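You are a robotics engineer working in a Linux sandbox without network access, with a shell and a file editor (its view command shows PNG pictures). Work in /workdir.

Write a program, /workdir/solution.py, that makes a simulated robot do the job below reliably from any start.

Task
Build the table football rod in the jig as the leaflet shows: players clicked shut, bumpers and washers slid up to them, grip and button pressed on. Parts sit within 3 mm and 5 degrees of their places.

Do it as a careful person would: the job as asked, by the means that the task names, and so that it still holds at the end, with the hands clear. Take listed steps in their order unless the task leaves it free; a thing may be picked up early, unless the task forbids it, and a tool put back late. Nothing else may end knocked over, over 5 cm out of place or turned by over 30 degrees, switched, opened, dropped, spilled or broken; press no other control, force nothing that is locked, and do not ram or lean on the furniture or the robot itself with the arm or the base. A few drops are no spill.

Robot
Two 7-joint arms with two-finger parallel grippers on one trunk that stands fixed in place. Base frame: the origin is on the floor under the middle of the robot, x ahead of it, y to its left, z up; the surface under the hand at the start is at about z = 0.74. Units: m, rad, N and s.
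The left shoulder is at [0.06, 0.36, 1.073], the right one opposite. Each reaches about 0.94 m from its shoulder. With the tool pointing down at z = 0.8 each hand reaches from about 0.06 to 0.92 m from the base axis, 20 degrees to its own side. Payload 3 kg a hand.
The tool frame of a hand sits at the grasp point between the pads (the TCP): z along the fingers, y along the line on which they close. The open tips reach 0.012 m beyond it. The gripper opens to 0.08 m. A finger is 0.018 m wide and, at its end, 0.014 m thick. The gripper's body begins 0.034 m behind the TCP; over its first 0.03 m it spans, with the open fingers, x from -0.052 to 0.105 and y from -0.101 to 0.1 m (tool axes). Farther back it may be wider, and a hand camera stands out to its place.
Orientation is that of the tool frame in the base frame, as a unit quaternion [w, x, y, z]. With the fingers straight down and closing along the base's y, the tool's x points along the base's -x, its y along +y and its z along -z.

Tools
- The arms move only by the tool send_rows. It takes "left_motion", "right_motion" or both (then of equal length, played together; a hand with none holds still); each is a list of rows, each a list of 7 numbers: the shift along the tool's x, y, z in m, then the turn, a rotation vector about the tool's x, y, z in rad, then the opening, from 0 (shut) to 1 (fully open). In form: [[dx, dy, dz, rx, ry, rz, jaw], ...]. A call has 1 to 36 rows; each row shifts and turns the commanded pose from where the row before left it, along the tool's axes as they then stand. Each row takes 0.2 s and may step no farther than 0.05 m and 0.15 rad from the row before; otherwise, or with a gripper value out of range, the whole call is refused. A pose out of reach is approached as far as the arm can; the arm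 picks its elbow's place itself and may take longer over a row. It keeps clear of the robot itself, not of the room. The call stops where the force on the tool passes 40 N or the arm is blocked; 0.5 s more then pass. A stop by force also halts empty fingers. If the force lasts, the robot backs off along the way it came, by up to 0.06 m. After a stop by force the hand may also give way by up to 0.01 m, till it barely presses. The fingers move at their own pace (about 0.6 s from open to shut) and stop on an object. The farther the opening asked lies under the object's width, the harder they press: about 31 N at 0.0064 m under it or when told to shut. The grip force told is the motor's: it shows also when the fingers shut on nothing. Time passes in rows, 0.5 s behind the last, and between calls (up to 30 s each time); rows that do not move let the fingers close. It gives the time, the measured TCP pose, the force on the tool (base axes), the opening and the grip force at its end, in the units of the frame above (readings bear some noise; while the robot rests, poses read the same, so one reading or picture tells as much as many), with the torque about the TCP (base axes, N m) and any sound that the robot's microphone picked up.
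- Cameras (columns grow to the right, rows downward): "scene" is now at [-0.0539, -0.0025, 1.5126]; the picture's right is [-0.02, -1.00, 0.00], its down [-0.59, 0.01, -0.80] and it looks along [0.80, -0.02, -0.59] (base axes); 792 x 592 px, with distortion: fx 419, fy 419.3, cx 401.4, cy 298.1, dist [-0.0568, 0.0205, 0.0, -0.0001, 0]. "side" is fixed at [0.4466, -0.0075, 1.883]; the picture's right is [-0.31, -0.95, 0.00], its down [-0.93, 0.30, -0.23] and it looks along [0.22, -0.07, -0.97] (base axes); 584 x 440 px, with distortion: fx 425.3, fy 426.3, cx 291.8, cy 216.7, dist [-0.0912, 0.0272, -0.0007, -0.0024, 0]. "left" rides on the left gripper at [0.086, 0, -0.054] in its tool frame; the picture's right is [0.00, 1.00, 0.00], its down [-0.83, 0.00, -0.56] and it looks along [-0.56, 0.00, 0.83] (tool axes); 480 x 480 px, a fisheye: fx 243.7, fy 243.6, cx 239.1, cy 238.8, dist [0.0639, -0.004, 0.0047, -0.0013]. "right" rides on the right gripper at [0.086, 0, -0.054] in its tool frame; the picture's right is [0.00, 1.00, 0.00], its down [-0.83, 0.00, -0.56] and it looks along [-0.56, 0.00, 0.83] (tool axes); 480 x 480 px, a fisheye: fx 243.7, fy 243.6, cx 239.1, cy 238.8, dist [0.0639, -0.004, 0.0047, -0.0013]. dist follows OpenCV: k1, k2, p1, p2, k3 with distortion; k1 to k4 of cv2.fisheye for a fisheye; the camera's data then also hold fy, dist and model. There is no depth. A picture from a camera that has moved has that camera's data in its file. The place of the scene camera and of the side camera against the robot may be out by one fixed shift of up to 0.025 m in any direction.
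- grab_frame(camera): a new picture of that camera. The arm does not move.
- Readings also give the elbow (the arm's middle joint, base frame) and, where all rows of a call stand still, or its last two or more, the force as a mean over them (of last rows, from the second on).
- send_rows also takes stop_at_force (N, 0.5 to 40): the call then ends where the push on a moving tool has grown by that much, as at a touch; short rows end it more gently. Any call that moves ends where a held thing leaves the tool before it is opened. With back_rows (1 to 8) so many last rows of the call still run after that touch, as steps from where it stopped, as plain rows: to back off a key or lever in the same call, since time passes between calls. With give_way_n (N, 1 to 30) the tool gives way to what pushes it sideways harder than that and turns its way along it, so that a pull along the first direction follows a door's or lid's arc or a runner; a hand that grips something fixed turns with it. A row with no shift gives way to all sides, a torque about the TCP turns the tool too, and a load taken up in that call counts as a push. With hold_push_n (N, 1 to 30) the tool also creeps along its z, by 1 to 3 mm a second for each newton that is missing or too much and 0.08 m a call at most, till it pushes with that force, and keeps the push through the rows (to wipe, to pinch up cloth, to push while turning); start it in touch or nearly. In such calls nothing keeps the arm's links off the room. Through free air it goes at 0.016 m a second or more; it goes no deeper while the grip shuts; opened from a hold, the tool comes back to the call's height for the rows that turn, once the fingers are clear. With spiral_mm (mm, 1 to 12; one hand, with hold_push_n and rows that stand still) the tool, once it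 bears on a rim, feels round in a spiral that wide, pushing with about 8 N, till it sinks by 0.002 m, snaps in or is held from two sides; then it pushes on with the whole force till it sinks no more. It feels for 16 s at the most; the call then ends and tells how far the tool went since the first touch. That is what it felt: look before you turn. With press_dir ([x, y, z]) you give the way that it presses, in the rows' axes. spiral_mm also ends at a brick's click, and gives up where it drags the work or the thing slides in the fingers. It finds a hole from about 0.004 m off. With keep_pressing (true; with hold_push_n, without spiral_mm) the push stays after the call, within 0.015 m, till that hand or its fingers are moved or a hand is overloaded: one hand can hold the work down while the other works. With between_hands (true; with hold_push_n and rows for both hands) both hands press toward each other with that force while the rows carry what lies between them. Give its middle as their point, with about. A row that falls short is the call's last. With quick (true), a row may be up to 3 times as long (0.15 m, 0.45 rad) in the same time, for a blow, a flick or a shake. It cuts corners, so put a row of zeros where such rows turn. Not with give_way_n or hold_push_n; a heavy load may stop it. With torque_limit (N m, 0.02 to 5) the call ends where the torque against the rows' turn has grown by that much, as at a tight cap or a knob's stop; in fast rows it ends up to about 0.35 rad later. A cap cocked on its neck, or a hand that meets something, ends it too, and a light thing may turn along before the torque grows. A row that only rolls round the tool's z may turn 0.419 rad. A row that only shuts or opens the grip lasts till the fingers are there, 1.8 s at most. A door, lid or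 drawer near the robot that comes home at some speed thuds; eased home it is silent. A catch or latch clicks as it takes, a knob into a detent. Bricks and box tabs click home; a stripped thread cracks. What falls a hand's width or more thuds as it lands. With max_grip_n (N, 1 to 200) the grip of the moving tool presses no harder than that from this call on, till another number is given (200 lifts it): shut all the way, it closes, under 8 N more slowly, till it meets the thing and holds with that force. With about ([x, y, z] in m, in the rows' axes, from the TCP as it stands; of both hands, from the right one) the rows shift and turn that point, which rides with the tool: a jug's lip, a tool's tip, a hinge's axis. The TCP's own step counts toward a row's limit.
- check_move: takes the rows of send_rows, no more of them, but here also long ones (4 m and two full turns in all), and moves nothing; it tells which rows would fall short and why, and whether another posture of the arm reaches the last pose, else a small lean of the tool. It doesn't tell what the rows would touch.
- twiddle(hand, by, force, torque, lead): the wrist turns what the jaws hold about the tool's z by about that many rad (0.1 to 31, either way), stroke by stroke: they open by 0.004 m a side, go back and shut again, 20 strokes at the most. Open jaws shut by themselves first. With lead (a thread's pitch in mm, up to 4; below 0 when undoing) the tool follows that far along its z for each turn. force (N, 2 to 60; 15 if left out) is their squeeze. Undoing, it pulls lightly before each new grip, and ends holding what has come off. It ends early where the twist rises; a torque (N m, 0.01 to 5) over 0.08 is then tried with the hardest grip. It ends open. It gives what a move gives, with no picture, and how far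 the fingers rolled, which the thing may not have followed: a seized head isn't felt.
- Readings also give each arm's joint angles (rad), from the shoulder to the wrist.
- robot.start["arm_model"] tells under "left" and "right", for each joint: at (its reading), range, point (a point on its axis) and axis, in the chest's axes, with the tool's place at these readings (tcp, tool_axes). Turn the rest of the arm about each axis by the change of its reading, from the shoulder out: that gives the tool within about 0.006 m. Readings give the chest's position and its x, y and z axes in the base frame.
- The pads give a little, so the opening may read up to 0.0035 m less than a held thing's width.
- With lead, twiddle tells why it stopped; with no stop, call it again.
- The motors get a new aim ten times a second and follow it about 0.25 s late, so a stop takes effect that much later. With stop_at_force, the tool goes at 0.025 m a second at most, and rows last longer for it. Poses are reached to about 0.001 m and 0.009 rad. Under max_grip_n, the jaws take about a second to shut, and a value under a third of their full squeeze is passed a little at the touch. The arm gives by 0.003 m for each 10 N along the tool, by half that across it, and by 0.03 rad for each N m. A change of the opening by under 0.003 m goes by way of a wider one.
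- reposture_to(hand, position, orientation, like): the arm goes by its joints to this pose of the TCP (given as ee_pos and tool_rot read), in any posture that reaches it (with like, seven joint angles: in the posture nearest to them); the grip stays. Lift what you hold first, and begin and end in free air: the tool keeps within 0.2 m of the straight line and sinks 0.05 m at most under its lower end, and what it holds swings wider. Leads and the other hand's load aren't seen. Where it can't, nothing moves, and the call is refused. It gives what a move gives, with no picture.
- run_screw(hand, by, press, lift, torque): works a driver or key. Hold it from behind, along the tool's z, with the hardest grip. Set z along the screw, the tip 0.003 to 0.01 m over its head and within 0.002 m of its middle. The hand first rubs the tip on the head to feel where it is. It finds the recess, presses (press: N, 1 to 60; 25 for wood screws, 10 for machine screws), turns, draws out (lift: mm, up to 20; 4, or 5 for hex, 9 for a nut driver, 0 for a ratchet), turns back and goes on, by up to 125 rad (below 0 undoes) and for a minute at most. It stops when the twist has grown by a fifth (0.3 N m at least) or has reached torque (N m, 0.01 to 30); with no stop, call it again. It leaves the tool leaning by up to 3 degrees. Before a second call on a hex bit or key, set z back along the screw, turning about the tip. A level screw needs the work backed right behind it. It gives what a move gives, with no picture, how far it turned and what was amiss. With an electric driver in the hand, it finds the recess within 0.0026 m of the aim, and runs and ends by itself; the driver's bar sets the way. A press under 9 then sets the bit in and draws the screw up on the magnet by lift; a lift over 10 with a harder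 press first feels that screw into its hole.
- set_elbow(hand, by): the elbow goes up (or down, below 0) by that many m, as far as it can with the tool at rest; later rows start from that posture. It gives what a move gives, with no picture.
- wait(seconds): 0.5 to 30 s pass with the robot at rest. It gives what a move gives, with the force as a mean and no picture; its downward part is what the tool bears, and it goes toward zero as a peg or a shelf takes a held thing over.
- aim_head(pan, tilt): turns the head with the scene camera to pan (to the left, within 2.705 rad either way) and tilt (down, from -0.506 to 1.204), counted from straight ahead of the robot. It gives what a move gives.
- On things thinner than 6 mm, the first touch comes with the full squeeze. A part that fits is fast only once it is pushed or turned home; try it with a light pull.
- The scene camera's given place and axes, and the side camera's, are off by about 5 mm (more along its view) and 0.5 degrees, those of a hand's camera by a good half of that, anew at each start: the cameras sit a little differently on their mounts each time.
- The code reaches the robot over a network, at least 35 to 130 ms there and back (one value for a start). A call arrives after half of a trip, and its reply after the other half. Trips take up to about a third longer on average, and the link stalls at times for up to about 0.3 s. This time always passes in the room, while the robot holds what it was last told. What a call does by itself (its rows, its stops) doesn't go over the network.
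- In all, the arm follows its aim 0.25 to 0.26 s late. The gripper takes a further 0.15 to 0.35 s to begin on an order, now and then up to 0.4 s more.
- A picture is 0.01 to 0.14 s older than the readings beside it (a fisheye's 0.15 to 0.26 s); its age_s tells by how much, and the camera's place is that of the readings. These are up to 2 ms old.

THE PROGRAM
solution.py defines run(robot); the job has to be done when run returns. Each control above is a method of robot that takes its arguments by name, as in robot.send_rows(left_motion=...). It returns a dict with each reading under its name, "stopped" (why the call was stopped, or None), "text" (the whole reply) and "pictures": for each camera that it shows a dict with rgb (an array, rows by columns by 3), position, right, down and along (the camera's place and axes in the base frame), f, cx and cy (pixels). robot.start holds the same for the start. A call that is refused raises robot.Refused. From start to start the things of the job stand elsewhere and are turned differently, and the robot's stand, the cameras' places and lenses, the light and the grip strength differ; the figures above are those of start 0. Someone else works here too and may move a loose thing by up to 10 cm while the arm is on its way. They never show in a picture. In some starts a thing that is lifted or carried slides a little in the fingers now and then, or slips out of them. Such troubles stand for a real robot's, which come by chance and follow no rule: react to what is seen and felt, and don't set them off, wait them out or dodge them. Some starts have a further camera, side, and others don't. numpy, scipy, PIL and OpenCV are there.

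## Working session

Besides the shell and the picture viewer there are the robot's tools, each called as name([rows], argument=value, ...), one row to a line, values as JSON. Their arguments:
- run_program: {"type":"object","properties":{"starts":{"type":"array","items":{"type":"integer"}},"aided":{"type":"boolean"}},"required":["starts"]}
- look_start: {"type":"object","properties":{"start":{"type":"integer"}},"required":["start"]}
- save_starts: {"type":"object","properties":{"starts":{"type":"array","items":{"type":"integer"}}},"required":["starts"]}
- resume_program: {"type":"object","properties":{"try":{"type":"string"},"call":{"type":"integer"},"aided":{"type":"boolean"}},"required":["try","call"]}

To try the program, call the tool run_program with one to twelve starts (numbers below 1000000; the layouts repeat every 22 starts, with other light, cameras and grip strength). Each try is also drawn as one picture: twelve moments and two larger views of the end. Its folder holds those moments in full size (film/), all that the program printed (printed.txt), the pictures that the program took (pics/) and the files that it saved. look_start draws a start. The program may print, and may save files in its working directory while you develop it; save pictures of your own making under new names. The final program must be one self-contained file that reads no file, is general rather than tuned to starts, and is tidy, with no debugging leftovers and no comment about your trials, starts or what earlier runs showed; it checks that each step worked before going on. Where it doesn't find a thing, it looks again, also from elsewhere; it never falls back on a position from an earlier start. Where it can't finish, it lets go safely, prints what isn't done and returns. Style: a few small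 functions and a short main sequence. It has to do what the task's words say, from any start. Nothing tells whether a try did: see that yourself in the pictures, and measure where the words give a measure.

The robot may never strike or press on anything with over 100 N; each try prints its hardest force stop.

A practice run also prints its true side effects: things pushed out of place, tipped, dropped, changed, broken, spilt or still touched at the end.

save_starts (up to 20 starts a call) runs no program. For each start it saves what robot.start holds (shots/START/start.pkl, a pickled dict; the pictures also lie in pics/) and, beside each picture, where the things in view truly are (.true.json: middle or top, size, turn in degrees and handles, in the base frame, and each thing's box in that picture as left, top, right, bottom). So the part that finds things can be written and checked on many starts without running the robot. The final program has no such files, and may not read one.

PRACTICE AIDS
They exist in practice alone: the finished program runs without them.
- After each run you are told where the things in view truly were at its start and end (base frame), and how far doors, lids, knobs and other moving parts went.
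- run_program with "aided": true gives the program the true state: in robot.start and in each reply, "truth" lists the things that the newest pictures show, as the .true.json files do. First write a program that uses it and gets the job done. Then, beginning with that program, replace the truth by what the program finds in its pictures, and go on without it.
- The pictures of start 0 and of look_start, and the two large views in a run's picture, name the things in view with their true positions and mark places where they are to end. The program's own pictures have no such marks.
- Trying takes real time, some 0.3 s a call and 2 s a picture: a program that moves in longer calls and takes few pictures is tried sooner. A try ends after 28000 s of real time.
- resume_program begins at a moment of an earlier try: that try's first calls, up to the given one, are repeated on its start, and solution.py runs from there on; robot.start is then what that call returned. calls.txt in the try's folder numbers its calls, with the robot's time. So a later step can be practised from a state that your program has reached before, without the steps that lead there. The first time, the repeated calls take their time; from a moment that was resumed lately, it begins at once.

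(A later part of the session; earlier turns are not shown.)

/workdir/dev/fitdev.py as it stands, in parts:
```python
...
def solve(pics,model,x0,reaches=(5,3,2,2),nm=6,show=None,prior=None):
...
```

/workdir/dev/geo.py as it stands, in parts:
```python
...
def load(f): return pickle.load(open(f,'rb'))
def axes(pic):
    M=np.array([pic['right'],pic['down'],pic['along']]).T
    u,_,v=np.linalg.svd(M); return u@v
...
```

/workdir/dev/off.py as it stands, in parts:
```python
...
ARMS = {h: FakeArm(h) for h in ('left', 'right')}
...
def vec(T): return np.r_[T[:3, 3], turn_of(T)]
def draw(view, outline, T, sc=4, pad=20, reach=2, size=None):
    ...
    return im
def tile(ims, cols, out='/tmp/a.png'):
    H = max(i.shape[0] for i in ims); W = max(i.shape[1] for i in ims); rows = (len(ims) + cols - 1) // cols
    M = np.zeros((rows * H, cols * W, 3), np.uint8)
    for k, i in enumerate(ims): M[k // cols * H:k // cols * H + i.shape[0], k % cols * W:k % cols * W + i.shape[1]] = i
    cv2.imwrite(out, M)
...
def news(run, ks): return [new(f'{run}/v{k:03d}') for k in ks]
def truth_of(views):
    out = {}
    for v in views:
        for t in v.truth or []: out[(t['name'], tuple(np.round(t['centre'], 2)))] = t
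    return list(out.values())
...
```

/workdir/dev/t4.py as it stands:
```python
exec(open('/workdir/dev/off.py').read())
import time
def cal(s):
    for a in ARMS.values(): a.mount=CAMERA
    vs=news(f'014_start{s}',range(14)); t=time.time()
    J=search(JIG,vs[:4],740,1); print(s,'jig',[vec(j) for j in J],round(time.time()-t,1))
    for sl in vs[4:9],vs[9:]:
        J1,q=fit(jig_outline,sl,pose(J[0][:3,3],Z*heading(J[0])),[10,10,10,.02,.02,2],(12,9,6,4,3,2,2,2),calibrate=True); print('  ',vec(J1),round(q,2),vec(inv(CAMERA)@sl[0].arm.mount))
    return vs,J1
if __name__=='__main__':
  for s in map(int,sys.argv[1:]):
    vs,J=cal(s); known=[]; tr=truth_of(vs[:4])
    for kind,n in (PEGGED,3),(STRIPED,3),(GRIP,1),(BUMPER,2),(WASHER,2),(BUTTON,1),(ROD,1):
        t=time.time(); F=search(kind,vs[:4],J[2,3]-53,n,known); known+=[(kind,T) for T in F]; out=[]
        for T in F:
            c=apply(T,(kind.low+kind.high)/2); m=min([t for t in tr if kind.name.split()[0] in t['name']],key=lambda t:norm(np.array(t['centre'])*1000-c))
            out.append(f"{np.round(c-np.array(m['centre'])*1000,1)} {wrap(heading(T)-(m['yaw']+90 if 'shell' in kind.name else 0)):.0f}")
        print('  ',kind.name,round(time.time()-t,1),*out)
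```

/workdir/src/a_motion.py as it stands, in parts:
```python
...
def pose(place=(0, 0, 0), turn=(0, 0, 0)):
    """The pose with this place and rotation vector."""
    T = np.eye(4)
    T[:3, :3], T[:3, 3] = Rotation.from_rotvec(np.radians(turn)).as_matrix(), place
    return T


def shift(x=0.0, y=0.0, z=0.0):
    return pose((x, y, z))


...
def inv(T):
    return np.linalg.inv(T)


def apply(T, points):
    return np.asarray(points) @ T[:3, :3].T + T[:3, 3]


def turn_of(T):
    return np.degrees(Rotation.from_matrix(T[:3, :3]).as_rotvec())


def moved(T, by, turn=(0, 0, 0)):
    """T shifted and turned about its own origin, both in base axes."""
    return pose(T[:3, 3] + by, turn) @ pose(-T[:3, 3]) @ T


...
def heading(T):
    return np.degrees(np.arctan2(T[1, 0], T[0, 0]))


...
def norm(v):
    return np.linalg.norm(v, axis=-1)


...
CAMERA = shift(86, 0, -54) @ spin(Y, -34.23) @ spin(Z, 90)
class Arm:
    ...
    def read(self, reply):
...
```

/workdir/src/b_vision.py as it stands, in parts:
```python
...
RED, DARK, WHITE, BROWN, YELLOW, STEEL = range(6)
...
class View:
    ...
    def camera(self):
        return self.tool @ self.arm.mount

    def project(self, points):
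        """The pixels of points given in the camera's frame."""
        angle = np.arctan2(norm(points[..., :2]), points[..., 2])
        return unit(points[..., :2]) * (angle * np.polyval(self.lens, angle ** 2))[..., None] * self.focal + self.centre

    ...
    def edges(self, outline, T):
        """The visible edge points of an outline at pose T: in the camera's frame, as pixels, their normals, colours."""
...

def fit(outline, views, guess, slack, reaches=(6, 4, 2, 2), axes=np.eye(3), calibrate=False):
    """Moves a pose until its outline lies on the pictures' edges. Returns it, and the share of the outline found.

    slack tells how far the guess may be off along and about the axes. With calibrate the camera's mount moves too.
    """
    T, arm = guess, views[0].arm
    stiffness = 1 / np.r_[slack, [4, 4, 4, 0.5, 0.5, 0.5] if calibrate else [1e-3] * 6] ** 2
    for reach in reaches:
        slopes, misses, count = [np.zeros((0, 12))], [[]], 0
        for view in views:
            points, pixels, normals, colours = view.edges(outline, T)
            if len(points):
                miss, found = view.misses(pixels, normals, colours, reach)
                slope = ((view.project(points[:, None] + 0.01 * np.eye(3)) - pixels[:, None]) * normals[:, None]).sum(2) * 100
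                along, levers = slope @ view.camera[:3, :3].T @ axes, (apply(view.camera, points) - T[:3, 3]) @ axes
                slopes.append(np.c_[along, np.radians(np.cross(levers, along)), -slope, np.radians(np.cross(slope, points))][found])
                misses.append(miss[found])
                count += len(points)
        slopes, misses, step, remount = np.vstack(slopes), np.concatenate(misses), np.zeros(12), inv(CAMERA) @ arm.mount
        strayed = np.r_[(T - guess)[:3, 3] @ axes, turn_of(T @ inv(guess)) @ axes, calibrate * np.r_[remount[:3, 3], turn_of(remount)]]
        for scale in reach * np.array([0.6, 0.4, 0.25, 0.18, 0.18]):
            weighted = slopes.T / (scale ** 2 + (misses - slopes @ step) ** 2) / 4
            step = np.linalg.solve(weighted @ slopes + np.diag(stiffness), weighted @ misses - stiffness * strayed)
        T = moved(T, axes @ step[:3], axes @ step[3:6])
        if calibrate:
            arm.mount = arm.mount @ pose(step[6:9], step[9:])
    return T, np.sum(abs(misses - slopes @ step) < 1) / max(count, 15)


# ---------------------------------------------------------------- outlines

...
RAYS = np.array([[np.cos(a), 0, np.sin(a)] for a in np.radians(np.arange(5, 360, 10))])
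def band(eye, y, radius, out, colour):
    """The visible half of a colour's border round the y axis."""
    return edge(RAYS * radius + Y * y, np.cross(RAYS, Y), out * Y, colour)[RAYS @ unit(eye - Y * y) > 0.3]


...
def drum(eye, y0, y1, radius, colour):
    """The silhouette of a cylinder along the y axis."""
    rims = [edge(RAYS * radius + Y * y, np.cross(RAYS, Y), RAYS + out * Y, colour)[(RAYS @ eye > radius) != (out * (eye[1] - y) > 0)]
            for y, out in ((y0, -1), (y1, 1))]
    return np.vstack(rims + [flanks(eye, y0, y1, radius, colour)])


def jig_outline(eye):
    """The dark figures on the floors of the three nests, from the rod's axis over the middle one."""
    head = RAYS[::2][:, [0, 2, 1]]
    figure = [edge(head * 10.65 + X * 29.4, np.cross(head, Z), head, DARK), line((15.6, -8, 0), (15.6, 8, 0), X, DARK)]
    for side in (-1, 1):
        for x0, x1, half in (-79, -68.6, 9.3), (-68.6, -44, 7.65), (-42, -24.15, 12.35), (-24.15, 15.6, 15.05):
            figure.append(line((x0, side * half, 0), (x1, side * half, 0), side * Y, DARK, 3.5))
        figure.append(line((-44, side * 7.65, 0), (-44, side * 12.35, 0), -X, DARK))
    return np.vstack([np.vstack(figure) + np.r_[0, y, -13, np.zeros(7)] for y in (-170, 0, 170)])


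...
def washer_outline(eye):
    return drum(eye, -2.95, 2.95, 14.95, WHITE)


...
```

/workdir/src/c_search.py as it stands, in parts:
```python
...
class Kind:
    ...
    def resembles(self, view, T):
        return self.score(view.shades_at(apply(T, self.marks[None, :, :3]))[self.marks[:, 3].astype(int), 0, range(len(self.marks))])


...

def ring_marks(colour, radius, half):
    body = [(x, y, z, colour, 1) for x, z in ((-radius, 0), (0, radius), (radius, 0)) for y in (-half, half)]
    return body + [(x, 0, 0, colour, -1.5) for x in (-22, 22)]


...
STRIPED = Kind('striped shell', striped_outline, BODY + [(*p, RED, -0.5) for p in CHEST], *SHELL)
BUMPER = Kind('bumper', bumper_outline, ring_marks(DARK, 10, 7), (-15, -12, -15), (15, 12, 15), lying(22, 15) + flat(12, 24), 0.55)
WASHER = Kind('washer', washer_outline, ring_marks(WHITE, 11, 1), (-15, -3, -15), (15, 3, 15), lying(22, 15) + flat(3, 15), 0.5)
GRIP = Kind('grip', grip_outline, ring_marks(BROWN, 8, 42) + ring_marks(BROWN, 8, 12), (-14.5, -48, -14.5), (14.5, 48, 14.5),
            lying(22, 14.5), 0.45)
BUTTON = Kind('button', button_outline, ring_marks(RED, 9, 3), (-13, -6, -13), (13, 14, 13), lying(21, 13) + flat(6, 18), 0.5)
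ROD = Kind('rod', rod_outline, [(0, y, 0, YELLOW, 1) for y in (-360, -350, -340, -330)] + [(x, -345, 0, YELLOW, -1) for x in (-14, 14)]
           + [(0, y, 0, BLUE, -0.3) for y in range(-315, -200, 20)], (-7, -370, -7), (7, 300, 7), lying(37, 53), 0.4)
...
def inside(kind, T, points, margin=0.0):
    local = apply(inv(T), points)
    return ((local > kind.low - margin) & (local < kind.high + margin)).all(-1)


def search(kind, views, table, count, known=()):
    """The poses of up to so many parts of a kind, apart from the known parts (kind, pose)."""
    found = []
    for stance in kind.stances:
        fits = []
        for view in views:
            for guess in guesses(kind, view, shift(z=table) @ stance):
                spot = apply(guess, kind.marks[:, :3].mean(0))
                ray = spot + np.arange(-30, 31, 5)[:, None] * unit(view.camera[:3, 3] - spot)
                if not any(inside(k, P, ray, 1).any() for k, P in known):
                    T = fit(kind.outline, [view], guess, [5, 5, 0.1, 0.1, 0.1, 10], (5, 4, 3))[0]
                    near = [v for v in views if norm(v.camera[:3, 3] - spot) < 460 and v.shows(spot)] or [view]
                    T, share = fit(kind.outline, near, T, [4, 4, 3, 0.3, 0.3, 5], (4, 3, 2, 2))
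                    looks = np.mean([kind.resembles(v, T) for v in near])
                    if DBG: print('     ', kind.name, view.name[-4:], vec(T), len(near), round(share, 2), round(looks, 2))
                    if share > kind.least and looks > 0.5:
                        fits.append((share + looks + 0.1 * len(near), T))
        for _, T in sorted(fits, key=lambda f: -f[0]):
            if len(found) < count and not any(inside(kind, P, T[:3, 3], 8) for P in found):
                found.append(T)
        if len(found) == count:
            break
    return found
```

```bash
cd /workdir; python3 - <<'EOF'
b=open('src/b_vision.py').read()
i=b.index('def fit('); j=b.index('# ---------------------------------------------------------------- outlines')
b=b[:i]+'''def fit(outline, views, guess, slack, reaches=(6, 4, 2, 2), axes=np.eye(3), calibrate=()):
    """Moves a pose until its outline lies on the pictures' edges. Returns it, and the share of the outline found.

    slack tells how far the guess may be off along and about the axes. The camera mounts of the arms to calibrate move too.
    """
    T, stiffness = guess, 1 / np.r_[slack, [4, 4, 4, 0.5, 0.5, 0.5] * len(calibrate)] ** 2
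    for reach in reaches:
        rows, count = [np.zeros((0, len(stiffness) + 1))], 0
        for view in views:
            points, pixels, normals, colours = view.edges(outline, T)
            if len(points):
                miss, found = view.misses(pixels, normals, colours, reach)
                slope = ((view.project(points[:, None] + 0.01 * np.eye(3)) - pixels[:, None]) * normals[:, None]).sum(2) * 100
                along, levers = slope @ view.camera[:3, :3].T @ axes, (apply(view.camera, points) - T[:3, 3]) @ axes
                mounts = [np.c_[-slope, np.radians(np.cross(slope, points))] * (arm is view.arm) for arm in calibrate]
                rows.append(np.column_stack([miss, along, np.radians(np.cross(levers, along)), *mounts])[found])
                count += len(points)
        misses, slopes, step = np.vstack(rows)[:, 0], np.vstack(rows)[:, 1:], 0 * stiffness
        remounts = [np.r_[D[:3, 3], turn_of(D)] for D in (inv(CAMERA) @ arm.mount for arm in calibrate)]
        strayed = np.concatenate([(T - guess)[:3, 3] @ axes, turn_of(T @ inv(guess)) @ axes, *remounts])
        for scale in reach * np.array([0.6, 0.4, 0.25, 0.18, 0.18]):
            weighted = slopes.T / (scale ** 2 + (misses - slopes @ step) ** 2) / 4
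            step = np.linalg.solve(weighted @ slopes + np.diag(stiffness), weighted @ misses - stiffness * strayed)
        T = moved(T, axes @ step[:3], axes @ step[3:6])
        for arm, change in zip(calibrate, step[6:].reshape(-1, 2, 3)):
            arm.mount = arm.mount @ pose(*change)
    return T, np.sum(abs(misses - slopes @ step) < 1) / max(count, 15)


'''+b[j:]
b=b.replace('''    return np.vstack([np.vstack(figure) + np.r_[0, y, -13, np.zeros(7)] for y in (-170, 0, 170)])''','''    figures = np.vstack([np.vstack(figure) + np.r_[0, y, -13, np.zeros(7)] for y in (-170, 0, 170)])
    return figures[abs(figures[:, 1] - eye[1]) < eye[2]]''')
open('src/b_vision.py','w').write(b)
EOF
cd dev; python3 - <<'EOF'
t=open('t4.py').read()
i=t.index('    for sl in vs'); j=t.index('    return vs,J1')
t=t[:i]+'''    J1,q=fit(jig_outline,vs[4:],pose(J[0][:3,3],Z*heading(J[0])),[10,10,10,.02,.02,2],(12,9,6,4,3,2,2,2),calibrate=list(ARMS.values())); print('  ',vec(J1),round(q,2),*[vec(inv(CAMERA)@a.mount) for a in ARMS.values()])
    pickle.dump((J1,{h:a.mount for h,a in ARMS.items()}),open(f'/tmp/cal{s}.pkl','wb'))
'''+t[j:]
open('t4.py','w').write(t)
EOF
cat >> off.py <<'EOF'
def loadcal(s):
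    J, m = pickle.load(open(f'/tmp/cal{s}.pkl', 'rb'))
    for h in m: ARMS[h].mount = m[h]
    return J
EOF
cat > t5.py <<'EOF'
t=open('t4.py').read(); exec(t[:t.index('if __name__')])
ims=[]
for s in 3,7,8,9,12,21:
    vs,J=cal(s)
    if s==3: im2=[draw(v,jig_outline,J,size=380) for v in vs[4:]]
    for t in truth_of(vs[:4]):
        if 'washer' in t['name']:
            T=shift(*np.array(t['centre'])*1000); near=sorted(vs[:4],key=lambda v:norm(v.camera[:3,3]-T[:3,3]))[:2]
            T,q=fit(washer_outline,near,T,[2,2,2,.1,.1,2],(3,2,2)); print(round(q,2),[round(WASHER.resembles(v,T),2) for v in near],end='')
            ims+=[draw(v,washer_outline,T,size=190,pad=8) for v in near]
    print()
tile(ims,8); tile(im2,5,'/tmp/b.png'); a,b=cv2.imread('/tmp/a.png'),cv2.imread('/tmp/b.png'); tile([a,b],1)
EOF
python3 t5.py
```

```text
3 jig [array([ 809.91, -130.34,  791.24,    0.49,   -0.03,   -0.1 ])] 2.4
   [ 810.05 -129.77  793.03    0.      0.      0.  ] 0.88 [ 1.85 -1.47 -0.11  0.03  0.38  0.05] [ 0.76 -2.08 -3.39 -0.41 -0.25 -0.18]
0.75 [np.float64(0.72), np.float64(0.8)]0.84 [np.float64(0.54), np.float64(0.81)]
7 jig [array([ 809.44, -179.54,  794.44,    0.12,   -0.01,   -0.08])] 2.3
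   [ 810.37 -179.58  792.91   -0.      0.      0.04] 0.91 [-1.17  1.31  1.88  0.05  0.29  0.3 ] [-1.37 -1.26  2.37 -0.29 -0.04 -0.41]
0.76 [np.float64(0.26), np.float64(0.83)]0.8 [np.float64(0.91), np.float64(0.18)]
8 jig [array([ 811.3 , -127.16,  791.1 ,    0.12,   -0.06,   -0.18])] 2.3
   [ 810.14 -129.82  792.95    0.02    0.      0.08] 0.89 [-3.12  0.31  1.98 -0.02  0.06 -0.22] [-4.2  -1.39 -1.75 -0.14  0.56 -0.09]
0.71 [np.float64(0.83), np.float64(0.75)]0.78 [np.float64(0.5), np.float64(0.76)]
9 jig [array([807.78,  68.55, 795.07,  -0.2 ,  -0.03,  -0.45])] 2.3
   [810.06  69.96 793.22   0.     0.     0.  ] 0.96 [-0.3  -2.59  2.34 -0.49  0.24  0.03] [-0.28  1.22  0.68 -0.1  -0.01 -0.18]
0.81 [np.float64(0.86), np.float64(0.18)]0.71 [np.float64(0.91), np.float64(0.61)]
12 jig [array([ 811.26, -129.62,  790.2 ,    0.38,   -0.08,   -0.01])] 2.3
   [ 810.13 -129.98  793.3     0.      0.     -0.03] 0.92 [-1.27  0.29 -5.57  0.13  0.33 -0.23] [-0.58  1.25 -3.13  0.17 -0.02 -0.14]
0.74 [np.float64(0.78), np.float64(0.75)]0.74 [np.float64(0.52), np.float64(0.78)]
21 jig [array([ 808.73, -129.34,  791.76,    0.45,   -0.12,   -0.01])] 2.4
   [ 809.96 -130.1   793.24   -0.      0.     -0.06] 0.89 [ 0.11 -0.15  2.16  0.09  0.03  0.11] [-0.63  3.36 -0.16  0.16  0.01 -0.05]
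0.74 [np.float64(0.61), np.float64(0.76)]0.74 [np.float64(0.5), np.float64(0.86)]
```

View /tmp/a.png

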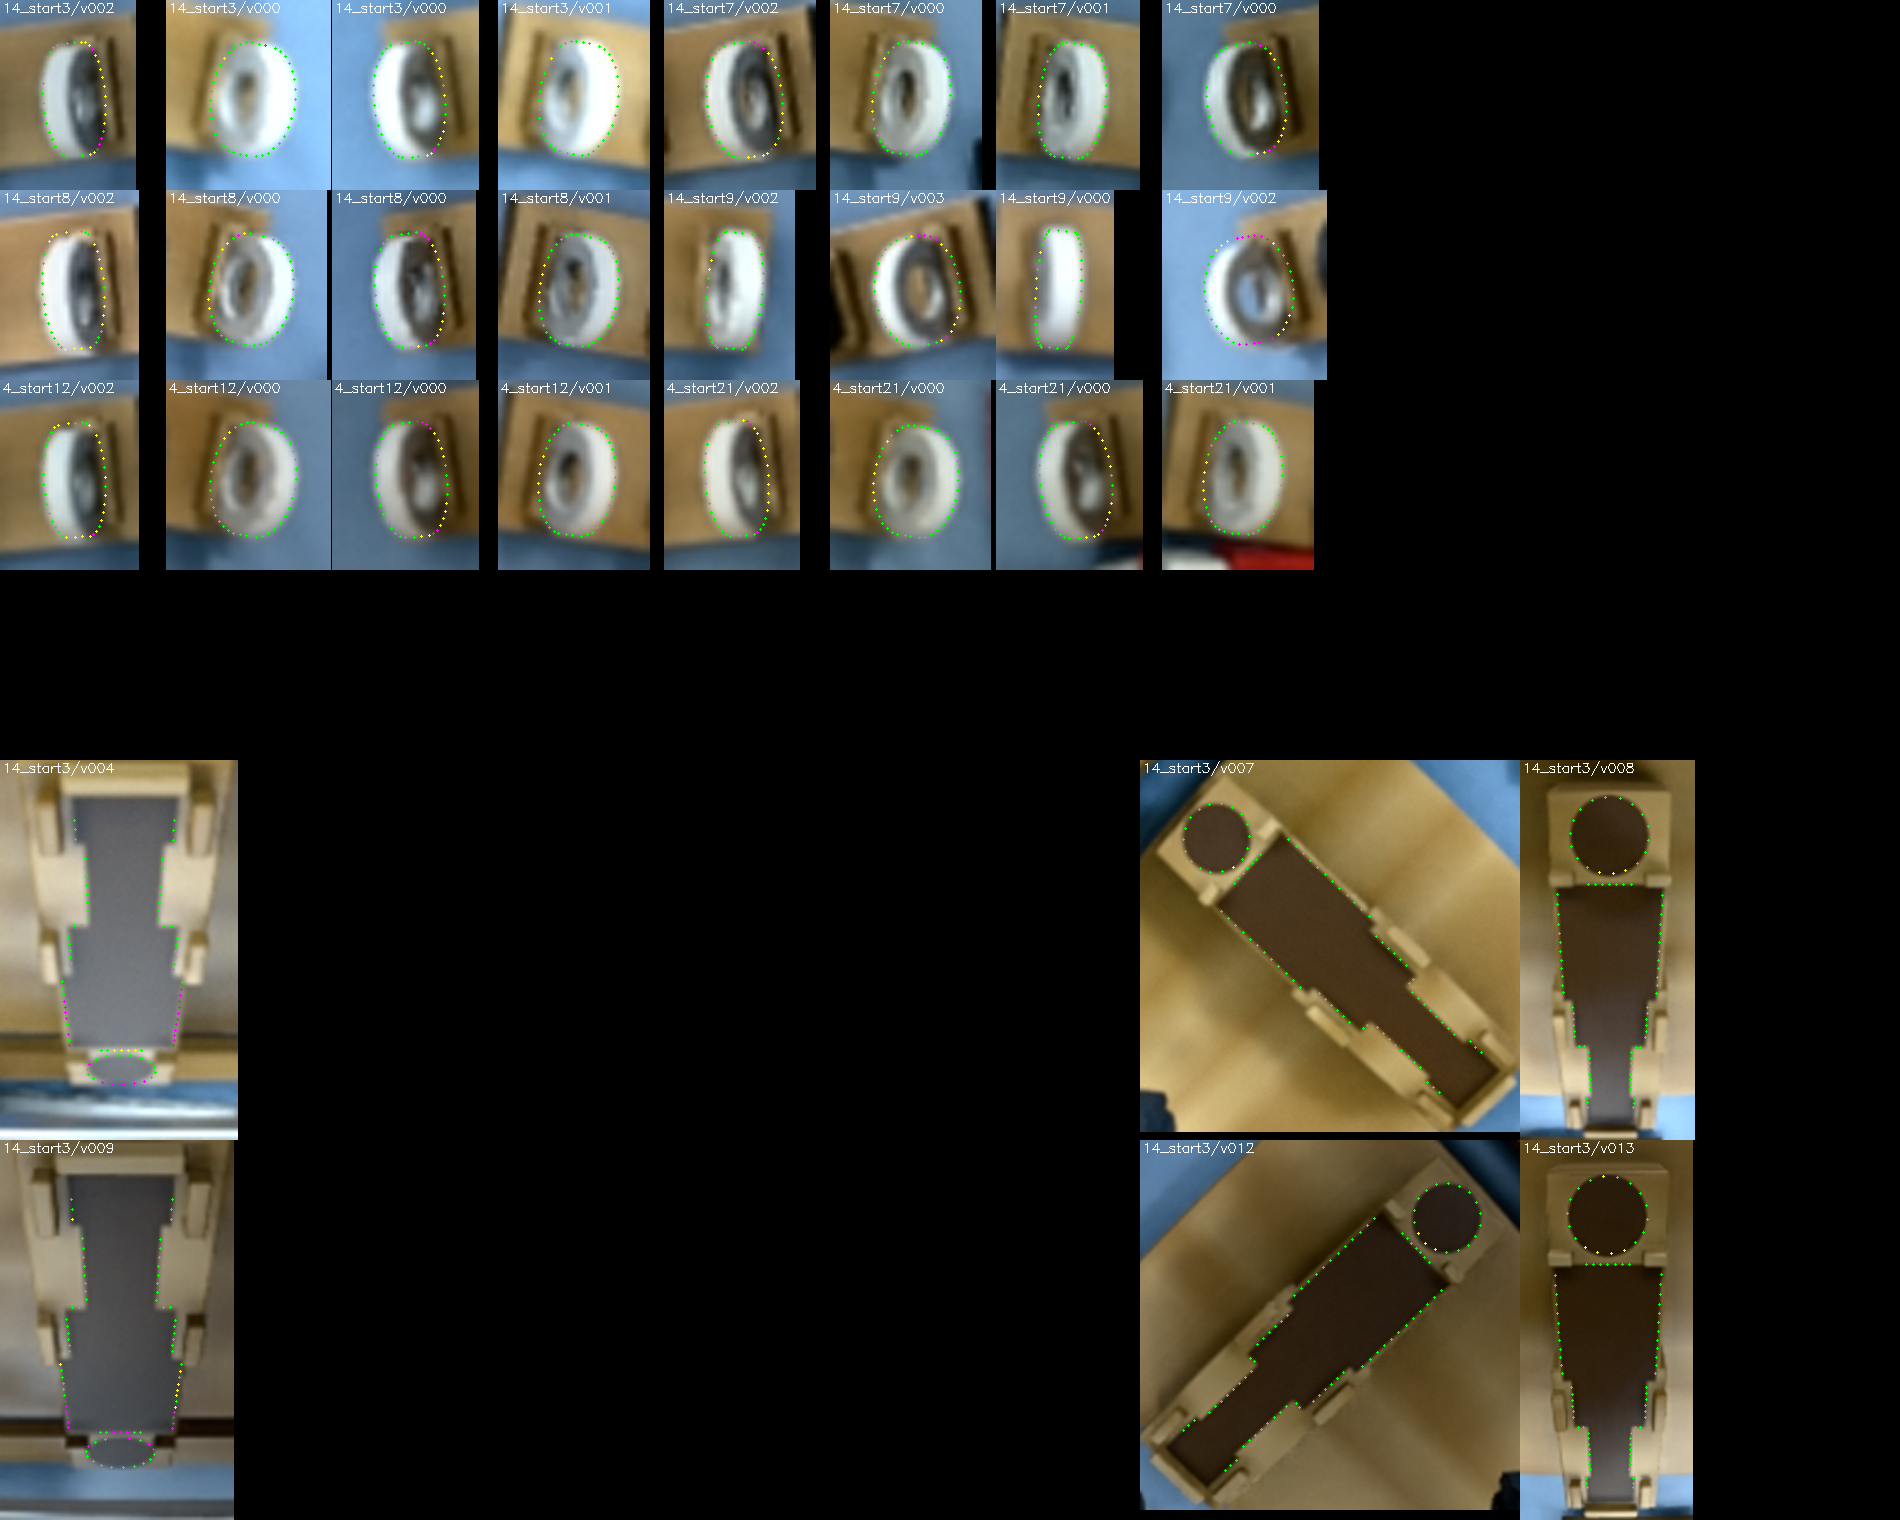

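```bash
cd /workdir; python3 - <<'EOF'
b=open('src/b_vision.py').read()
b=b.replace("< eye[2]]","< 2 * eye[2] + 30]")
b=b.replace('''    return drum(eye, -2.95, 2.95, 14.95, WHITE)''','''    """The washer's silhouette, and the border between its bright rim and its shaded face."""
    side = np.sign(eye[1])
    return np.vstack([drum(eye, -2.95, 2.95, 14.95, WHITE), band(eye, 2.95 * side, 14.95, side, WHITE)])''')
open('src/b_vision.py','w').write(b)
c=open('src/c_search.py').read()
c=c.replace('''def ring_marks(colour, radius, half):
    body = [(x, y, z, colour, 1) for x, z in ((-radius, 0), (0, radius), (radius, 0)) for y in (-half, half)]
    return body + [(x, 0, 0, colour, -1.5) for x in (-22, 22)]
''','''def ring_marks(colour, radius, *ys):
    top = [(*ray * radius + Y * y, colour, 1) for ray in RAYS[3:15:3] for y in ys]
    return top + [(x, 0, 0, colour, -len(ys)) for x in (-24, 24)]
''')
c=c.replace("ring_marks(DARK, 10, 7)","ring_marks(DARK, 11, -7, 7)").replace("ring_marks(WHITE, 11, 1)","ring_marks(WHITE, 13, 0)").replace("ring_marks(BROWN, 8, 42) + ring_marks(BROWN, 8, 12)","ring_marks(BROWN, 10, -43, -14, 14, 43)").replace("ring_marks(RED, 9, 3)","ring_marks(RED, 10, -2, 2)")
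c=c.replace('''def search(''','''def refit(kind, views, guess, slack, axes=np.eye(3), reaches=(5, 4, 3, 2, 2)):
    """The best of several fits that begin round the guess."""
    tries = [fit(kind.outline, views, guess @ shift(x, y), slack, reaches, axes) for x, y in ((0, 0), (0, 5), (0, -5), (4, 0), (-4, 0))]
    T = max(tries, key=lambda t: t[1] - norm((t[0] - guess)[:3, 3]) / 200)[0]
    return fit(kind.outline, views, T, slack, (3, 2, 2), axes)


def search(''')
c=c.replace('''                if not any(inside(k, P, ray, 1).any() for k, P in known):''','''                if spot[0] < 960 and not any(inside(k, P, ray, 1).any() for k, P in known):''')
c=c.replace('''                found.append(T)''','''                found.append(refit(kind, [v for v in views if norm(v.camera[:3, 3] - T[:3, 3]) < 460] or views, T, [4, 4, 3, 0.3, 0.3, 5])[0])''')
open('src/c_search.py','w').write(c)
EOF
cd dev; sed -i 's/(PEGGED,3),(STRIPED,3),(GRIP,1),(BUMPER,2),(WASHER,2),(BUTTON,1),(ROD,1)/(PEGGED,3),(STRIPED,3),(ROD,1),(GRIP,1),(BUMPER,2),(WASHER,2),(BUTTON,1)/' t4.py; python3 t4.py 3 7 21 >/tmp/o1 & python3 t4.py 8 9 12 > /tmp/o2; wait; cat /tmp/o1 /tmp/o2 | grep -v shell
cat > t6.py <<'EOF'
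exec(open('/workdir/dev/off.py').read())
DBG=True
for s in 3,21:
    J=loadcal(s); vs=news(f'014_start{s}',range(4)); search(ROD,vs,740.2,1)
EOF
python3 t6.py | awk '$NF>0.3'
```

```text
3 jig [array([ 808.93, -132.04,  793.71,    0.49,    0.15,   -0.01])] 3.0
   [ 810.   -129.75  793.03    0.01    0.01    0.01] 0.87 [ 2.73 -1.52 -0.62 -0.01  0.03 -0.1 ] [ 0.43 -2.8  -3.7  -0.69 -0.13 -0.11]
   rod 1.4 [63.  -7.2 -0.9] -12
   grip 0.9 [ 1.8 -1.   1.2] -0
   bumper 0.8 [-0.4 -0.2 -1.3] -0 [-0.   0.2 -2.3] -0
   washer 0.7 [ 0.2  0.6 -0.1] 0 [-0.5  0.8 -0.3] -2
   button 0.4 [ 0.4  0.  -0.9] -3
7 jig [array([ 809.66, -179.54,  794.14,    0.1 ,    0.1 ,   -0.09])] 2.9
   [ 810.27 -179.75  792.94   -0.01    0.      0.01] 0.87 [-0.61  1.63  0.92  0.12  0.12  0.25] [-1.47 -0.68  1.59 -0.11  0.08 -0.21]
   rod 1.3 [-1.6  2.4  1.5] -0
   grip 1.3 [ 1.5 -1.2  1. ] -0
   bumper 0.7 [-0.4 -0.2 -1.1] 0 [-0.  -0.8 -2.1] 0
   washer 2.5 [ 0.6 -0.1 -1.1] -0
   button 0.3 [ 0.4  0.2 -2. ] 2
21 jig [array([ 806.6 , -130.57,  795.75,   -0.11,    0.2 ,   -0.36])] 2.7
   [ 810.02 -130.06  793.32   -0.01    0.     -0.05] 0.87 [-0.33 -0.24  1.53  0.02  0.18  0.17] [-0.63  3.14 -0.6   0.08 -0.01 -0.05]
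   rod 1.3 [ 1.6  0.1 -0.8] -0
   grip 1.3 [ 1.7 -0.9  1.6] -1
   bumper 0.8 [-0.1  0.3 -1. ] -0 [ 0.3  0.2 -2.1] 0
   washer 0.7 [0.7 0.5 0.1] 2 [ 1.2  0.7 -1.4] -0
   button 0.4 [ 0.6 -0.2 -0.6] 1
8 jig [array([ 811.2 , -127.17,  791.03,    0.14,   -0.15,   -0.17])] 2.8
   [ 810.18 -129.87  792.96    0.04    0.      0.02] 0.86 [-2.53  0.34  0.82  0.03 -0.15 -0.26] [-2.86 -0.73 -2.81 -0.02  0.06 -0.23]
   rod 1.1 [-0.2  0.  -1.3] -0
   grip 1.1 [ 1.2 -0.4 -0.4] -0
   bumper 0.8 [-0.6  0.1 -1.3] 1 [-0.3  0.5 -1.1] 1
   washer 0.7 [ 0.2  0.7 -1.6] 0 [ 0.   0.9 -0.9] -2
   button 0.4 [-0.3 -0.1 -0.2] -2
9 jig [array([808.86,  68.73, 794.79,  -0.24,   0.24,  -0.22])] 2.9
   [810.04  70.01 793.49   0.01   0.01   0.01] 0.9 [-0.08 -2.6   1.72 -0.52  0.14 -0.02] [-0.65  0.56  0.57 -0.35  0.11 -0.07]
   rod 1.4 [ 3.3 -3.1 -1.8] -0
   grip 1.2 [ 1.9 -1.4  0.5] 1
   bumper 0.8 [ 0.5 -0.6 -1.7] -0 [ 0.4 -0.  -0.5] 2
   washer 2.3 [ 1.2 -0.2 -1. ] -1
   button 0.4 [0.5 1.  1.7] 1
12 jig [array([ 811.12, -129.68,  790.32,    0.42,   -0.24,   -0.02])] 2.7
   [ 810.15 -130.    793.38    0.      0.     -0.03] 0.88 [-1.23  0.21 -6.08  0.09  0.33 -0.21] [-0.22  0.87 -3.8   0.03 -0.17 -0.15]
   rod 1.4 [ 0.5 -1.3 -1. ] -0
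   grip 1.2 [ 1.4 -1.2  0.5] -1
   bumper 1.5 [-0.2 -0.5 -1.4] -0 [-0.  -0.3 -1.6] 0
   washer 0.7 [ 0.6  0.  -0.4] 1 [ 0.3  0.  -0.8] -1
   button 0.4 [-0.  -0.9  0. ] 0
      rod v000 [767.08  29.92 778.11   0.02   0.    17.99] 2 0.18 0.41
      rod v000 [1157.44 -213.23  777.7    -0.05    0.04  -78.93] 2 0.15 0.46
      rod v000 [737.45  34.36 777.93  -0.03  -0.01  23.17] 2 0.15 0.4
      rod v000 [1119.57 -347.98  773.37    0.2    -0.25 -101.49] 2 0.07 0.5
      rod v000 [975.08  41.01 778.49  -0.01   0.   -17.04] 1 0.17 0.99
      rod v000 [854.31  26.12 778.2   -0.1   -0.     3.68] 2 0.23 0.49
      rod v000 [1120.59   24.75  778.05    0.05   -0.05  -88.41] 2 0.09 0.43
      rod v000 [875.61   5.87 778.18  -0.03  -0.     0.26] 2 0.35 0.5
      rod v000 [751.23   8.42 776.03   0.08   0.01  21.27] 2 0.14 0.41
      rod v000 [1118.55 -306.72  774.21   -0.13    0.14  -95.1 ] 2 0.12 0.5
      rod v001 [ 975.25 -103.53  776.41   -0.01    0.    -11.78] 1 0.47 1.0
      rod v001 [ 840.11 -101.23  776.51    0.14    0.01   11.06] 1 0.4 1.0
      rod v001 [1121.49 -287.93  777.91    0.02   -0.02  -83.87] 2 0.07 0.49
      rod v001 [1098.94 -327.35  777.04    0.     -0.    -90.58] 2 0.12 0.44
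      rod v001 [1065.9  -431.97  778.     -0.02    0.03 -107.81] 2 0.03 0.42
      rod v001 [1086.34 -218.33  778.03   -0.03    0.02  -71.64] 2 0.09 0.47
      rod v001 [1137.2  -326.47  775.75    0.01   -0.01  -90.81] 2 0.1 0.46
      rod v001 [1166.37 -327.23  775.94   -0.01    0.01  -90.69] 2 0.12 0.39
      rod v002 [1072.88   38.14  782.45   -0.14    0.15  -95.  ] 2 0.15 0.37
      rod v002 [1102.13   58.09  782.75   -0.23    0.24  -91.51] 2 0.19 0.34
      rod v002 [1133.99   57.04  782.76   -0.29    0.3   -91.59] 2 0.17 0.37
      rod v002 [467.41  72.64 783.15  -0.25  -0.25  88.93] 2 0.33 0.4
      rod v000 [877.05   7.22 779.1   -0.14   0.    -0.24] 2 0.35 0.78
      rod v000 [878.64 -96.16 773.86   0.07   0.     4.99] 1 0.51 1.0
      rod v000 [1059.68 -117.28  776.89    0.02   -0.02 -112.62] 2 0.06 0.5
      rod v000 [1083.7   143.32  780.65   -0.15    0.1   -67.46] 2 0.08 0.48
      rod v000 [856.31  24.41 778.5   -0.07  -0.     3.42] 2 0.23 0.58
      rod v000 [1085.95   70.51  778.26    0.03   -0.03  -79.77] 2 0.08 0.45
      rod v000 [1116.93   23.58  777.36    0.03   -0.03  -88.63] 2 0.08 0.45
      rod v000 [ 716.69 -206.35  776.5     0.      0.02  151.31] 2 0.1 0.39
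      rod v000 [ 852.08 -248.82  777.85   -0.     -0.1   175.33] 2 0.16 0.33
      rod v001 [906.1  -95.48 775.79   0.14   0.     0.14] 1 0.53 1.0
      rod v001 [ 415.1  -373.39  780.07   -0.14   -0.16   97.5 ] 2 0.1 0.56
      rod v001 [1100.4  -290.67  778.62   -0.03    0.03  -83.69] 2 0.06 0.67
      rod v001 [1076.21 -196.85  774.72    0.02   -0.01  -67.79] 2 0.09 0.69
      rod v001 [1098.58 -193.2   775.09    0.1    -0.06  -66.88] 2 0.08 0.38
      rod v001 [ 455.29 -366.41  780.64   -0.12   -0.14   97.18] 2 0.11 0.45
      rod v001 [1134.16 -286.57  779.36   -0.02    0.02  -83.22] 2 0.06 0.44
      rod v001 [ 429.92 -269.99  776.22   -0.03   -0.03   80.73] 2 0.08 0.47
      rod v001 [ 473.47 -314.94  778.88   -0.03   -0.03   87.45] 2 0.18 0.5
      rod v001 [858.26 -17.3  776.11   0.2    0.01   3.91] 2 0.24 0.68
      rod v002 [798.24 270.52 776.48   0.03  -0.    -8.49] 2 0.05 0.35
      rod v002 [1101.66   35.67  783.44   -0.12    0.14  -95.2 ] 2 0.15 0.36
      rod v002 [1130.82   24.05  778.59   -0.19    0.22  -96.55] 2 0.12 0.36
```

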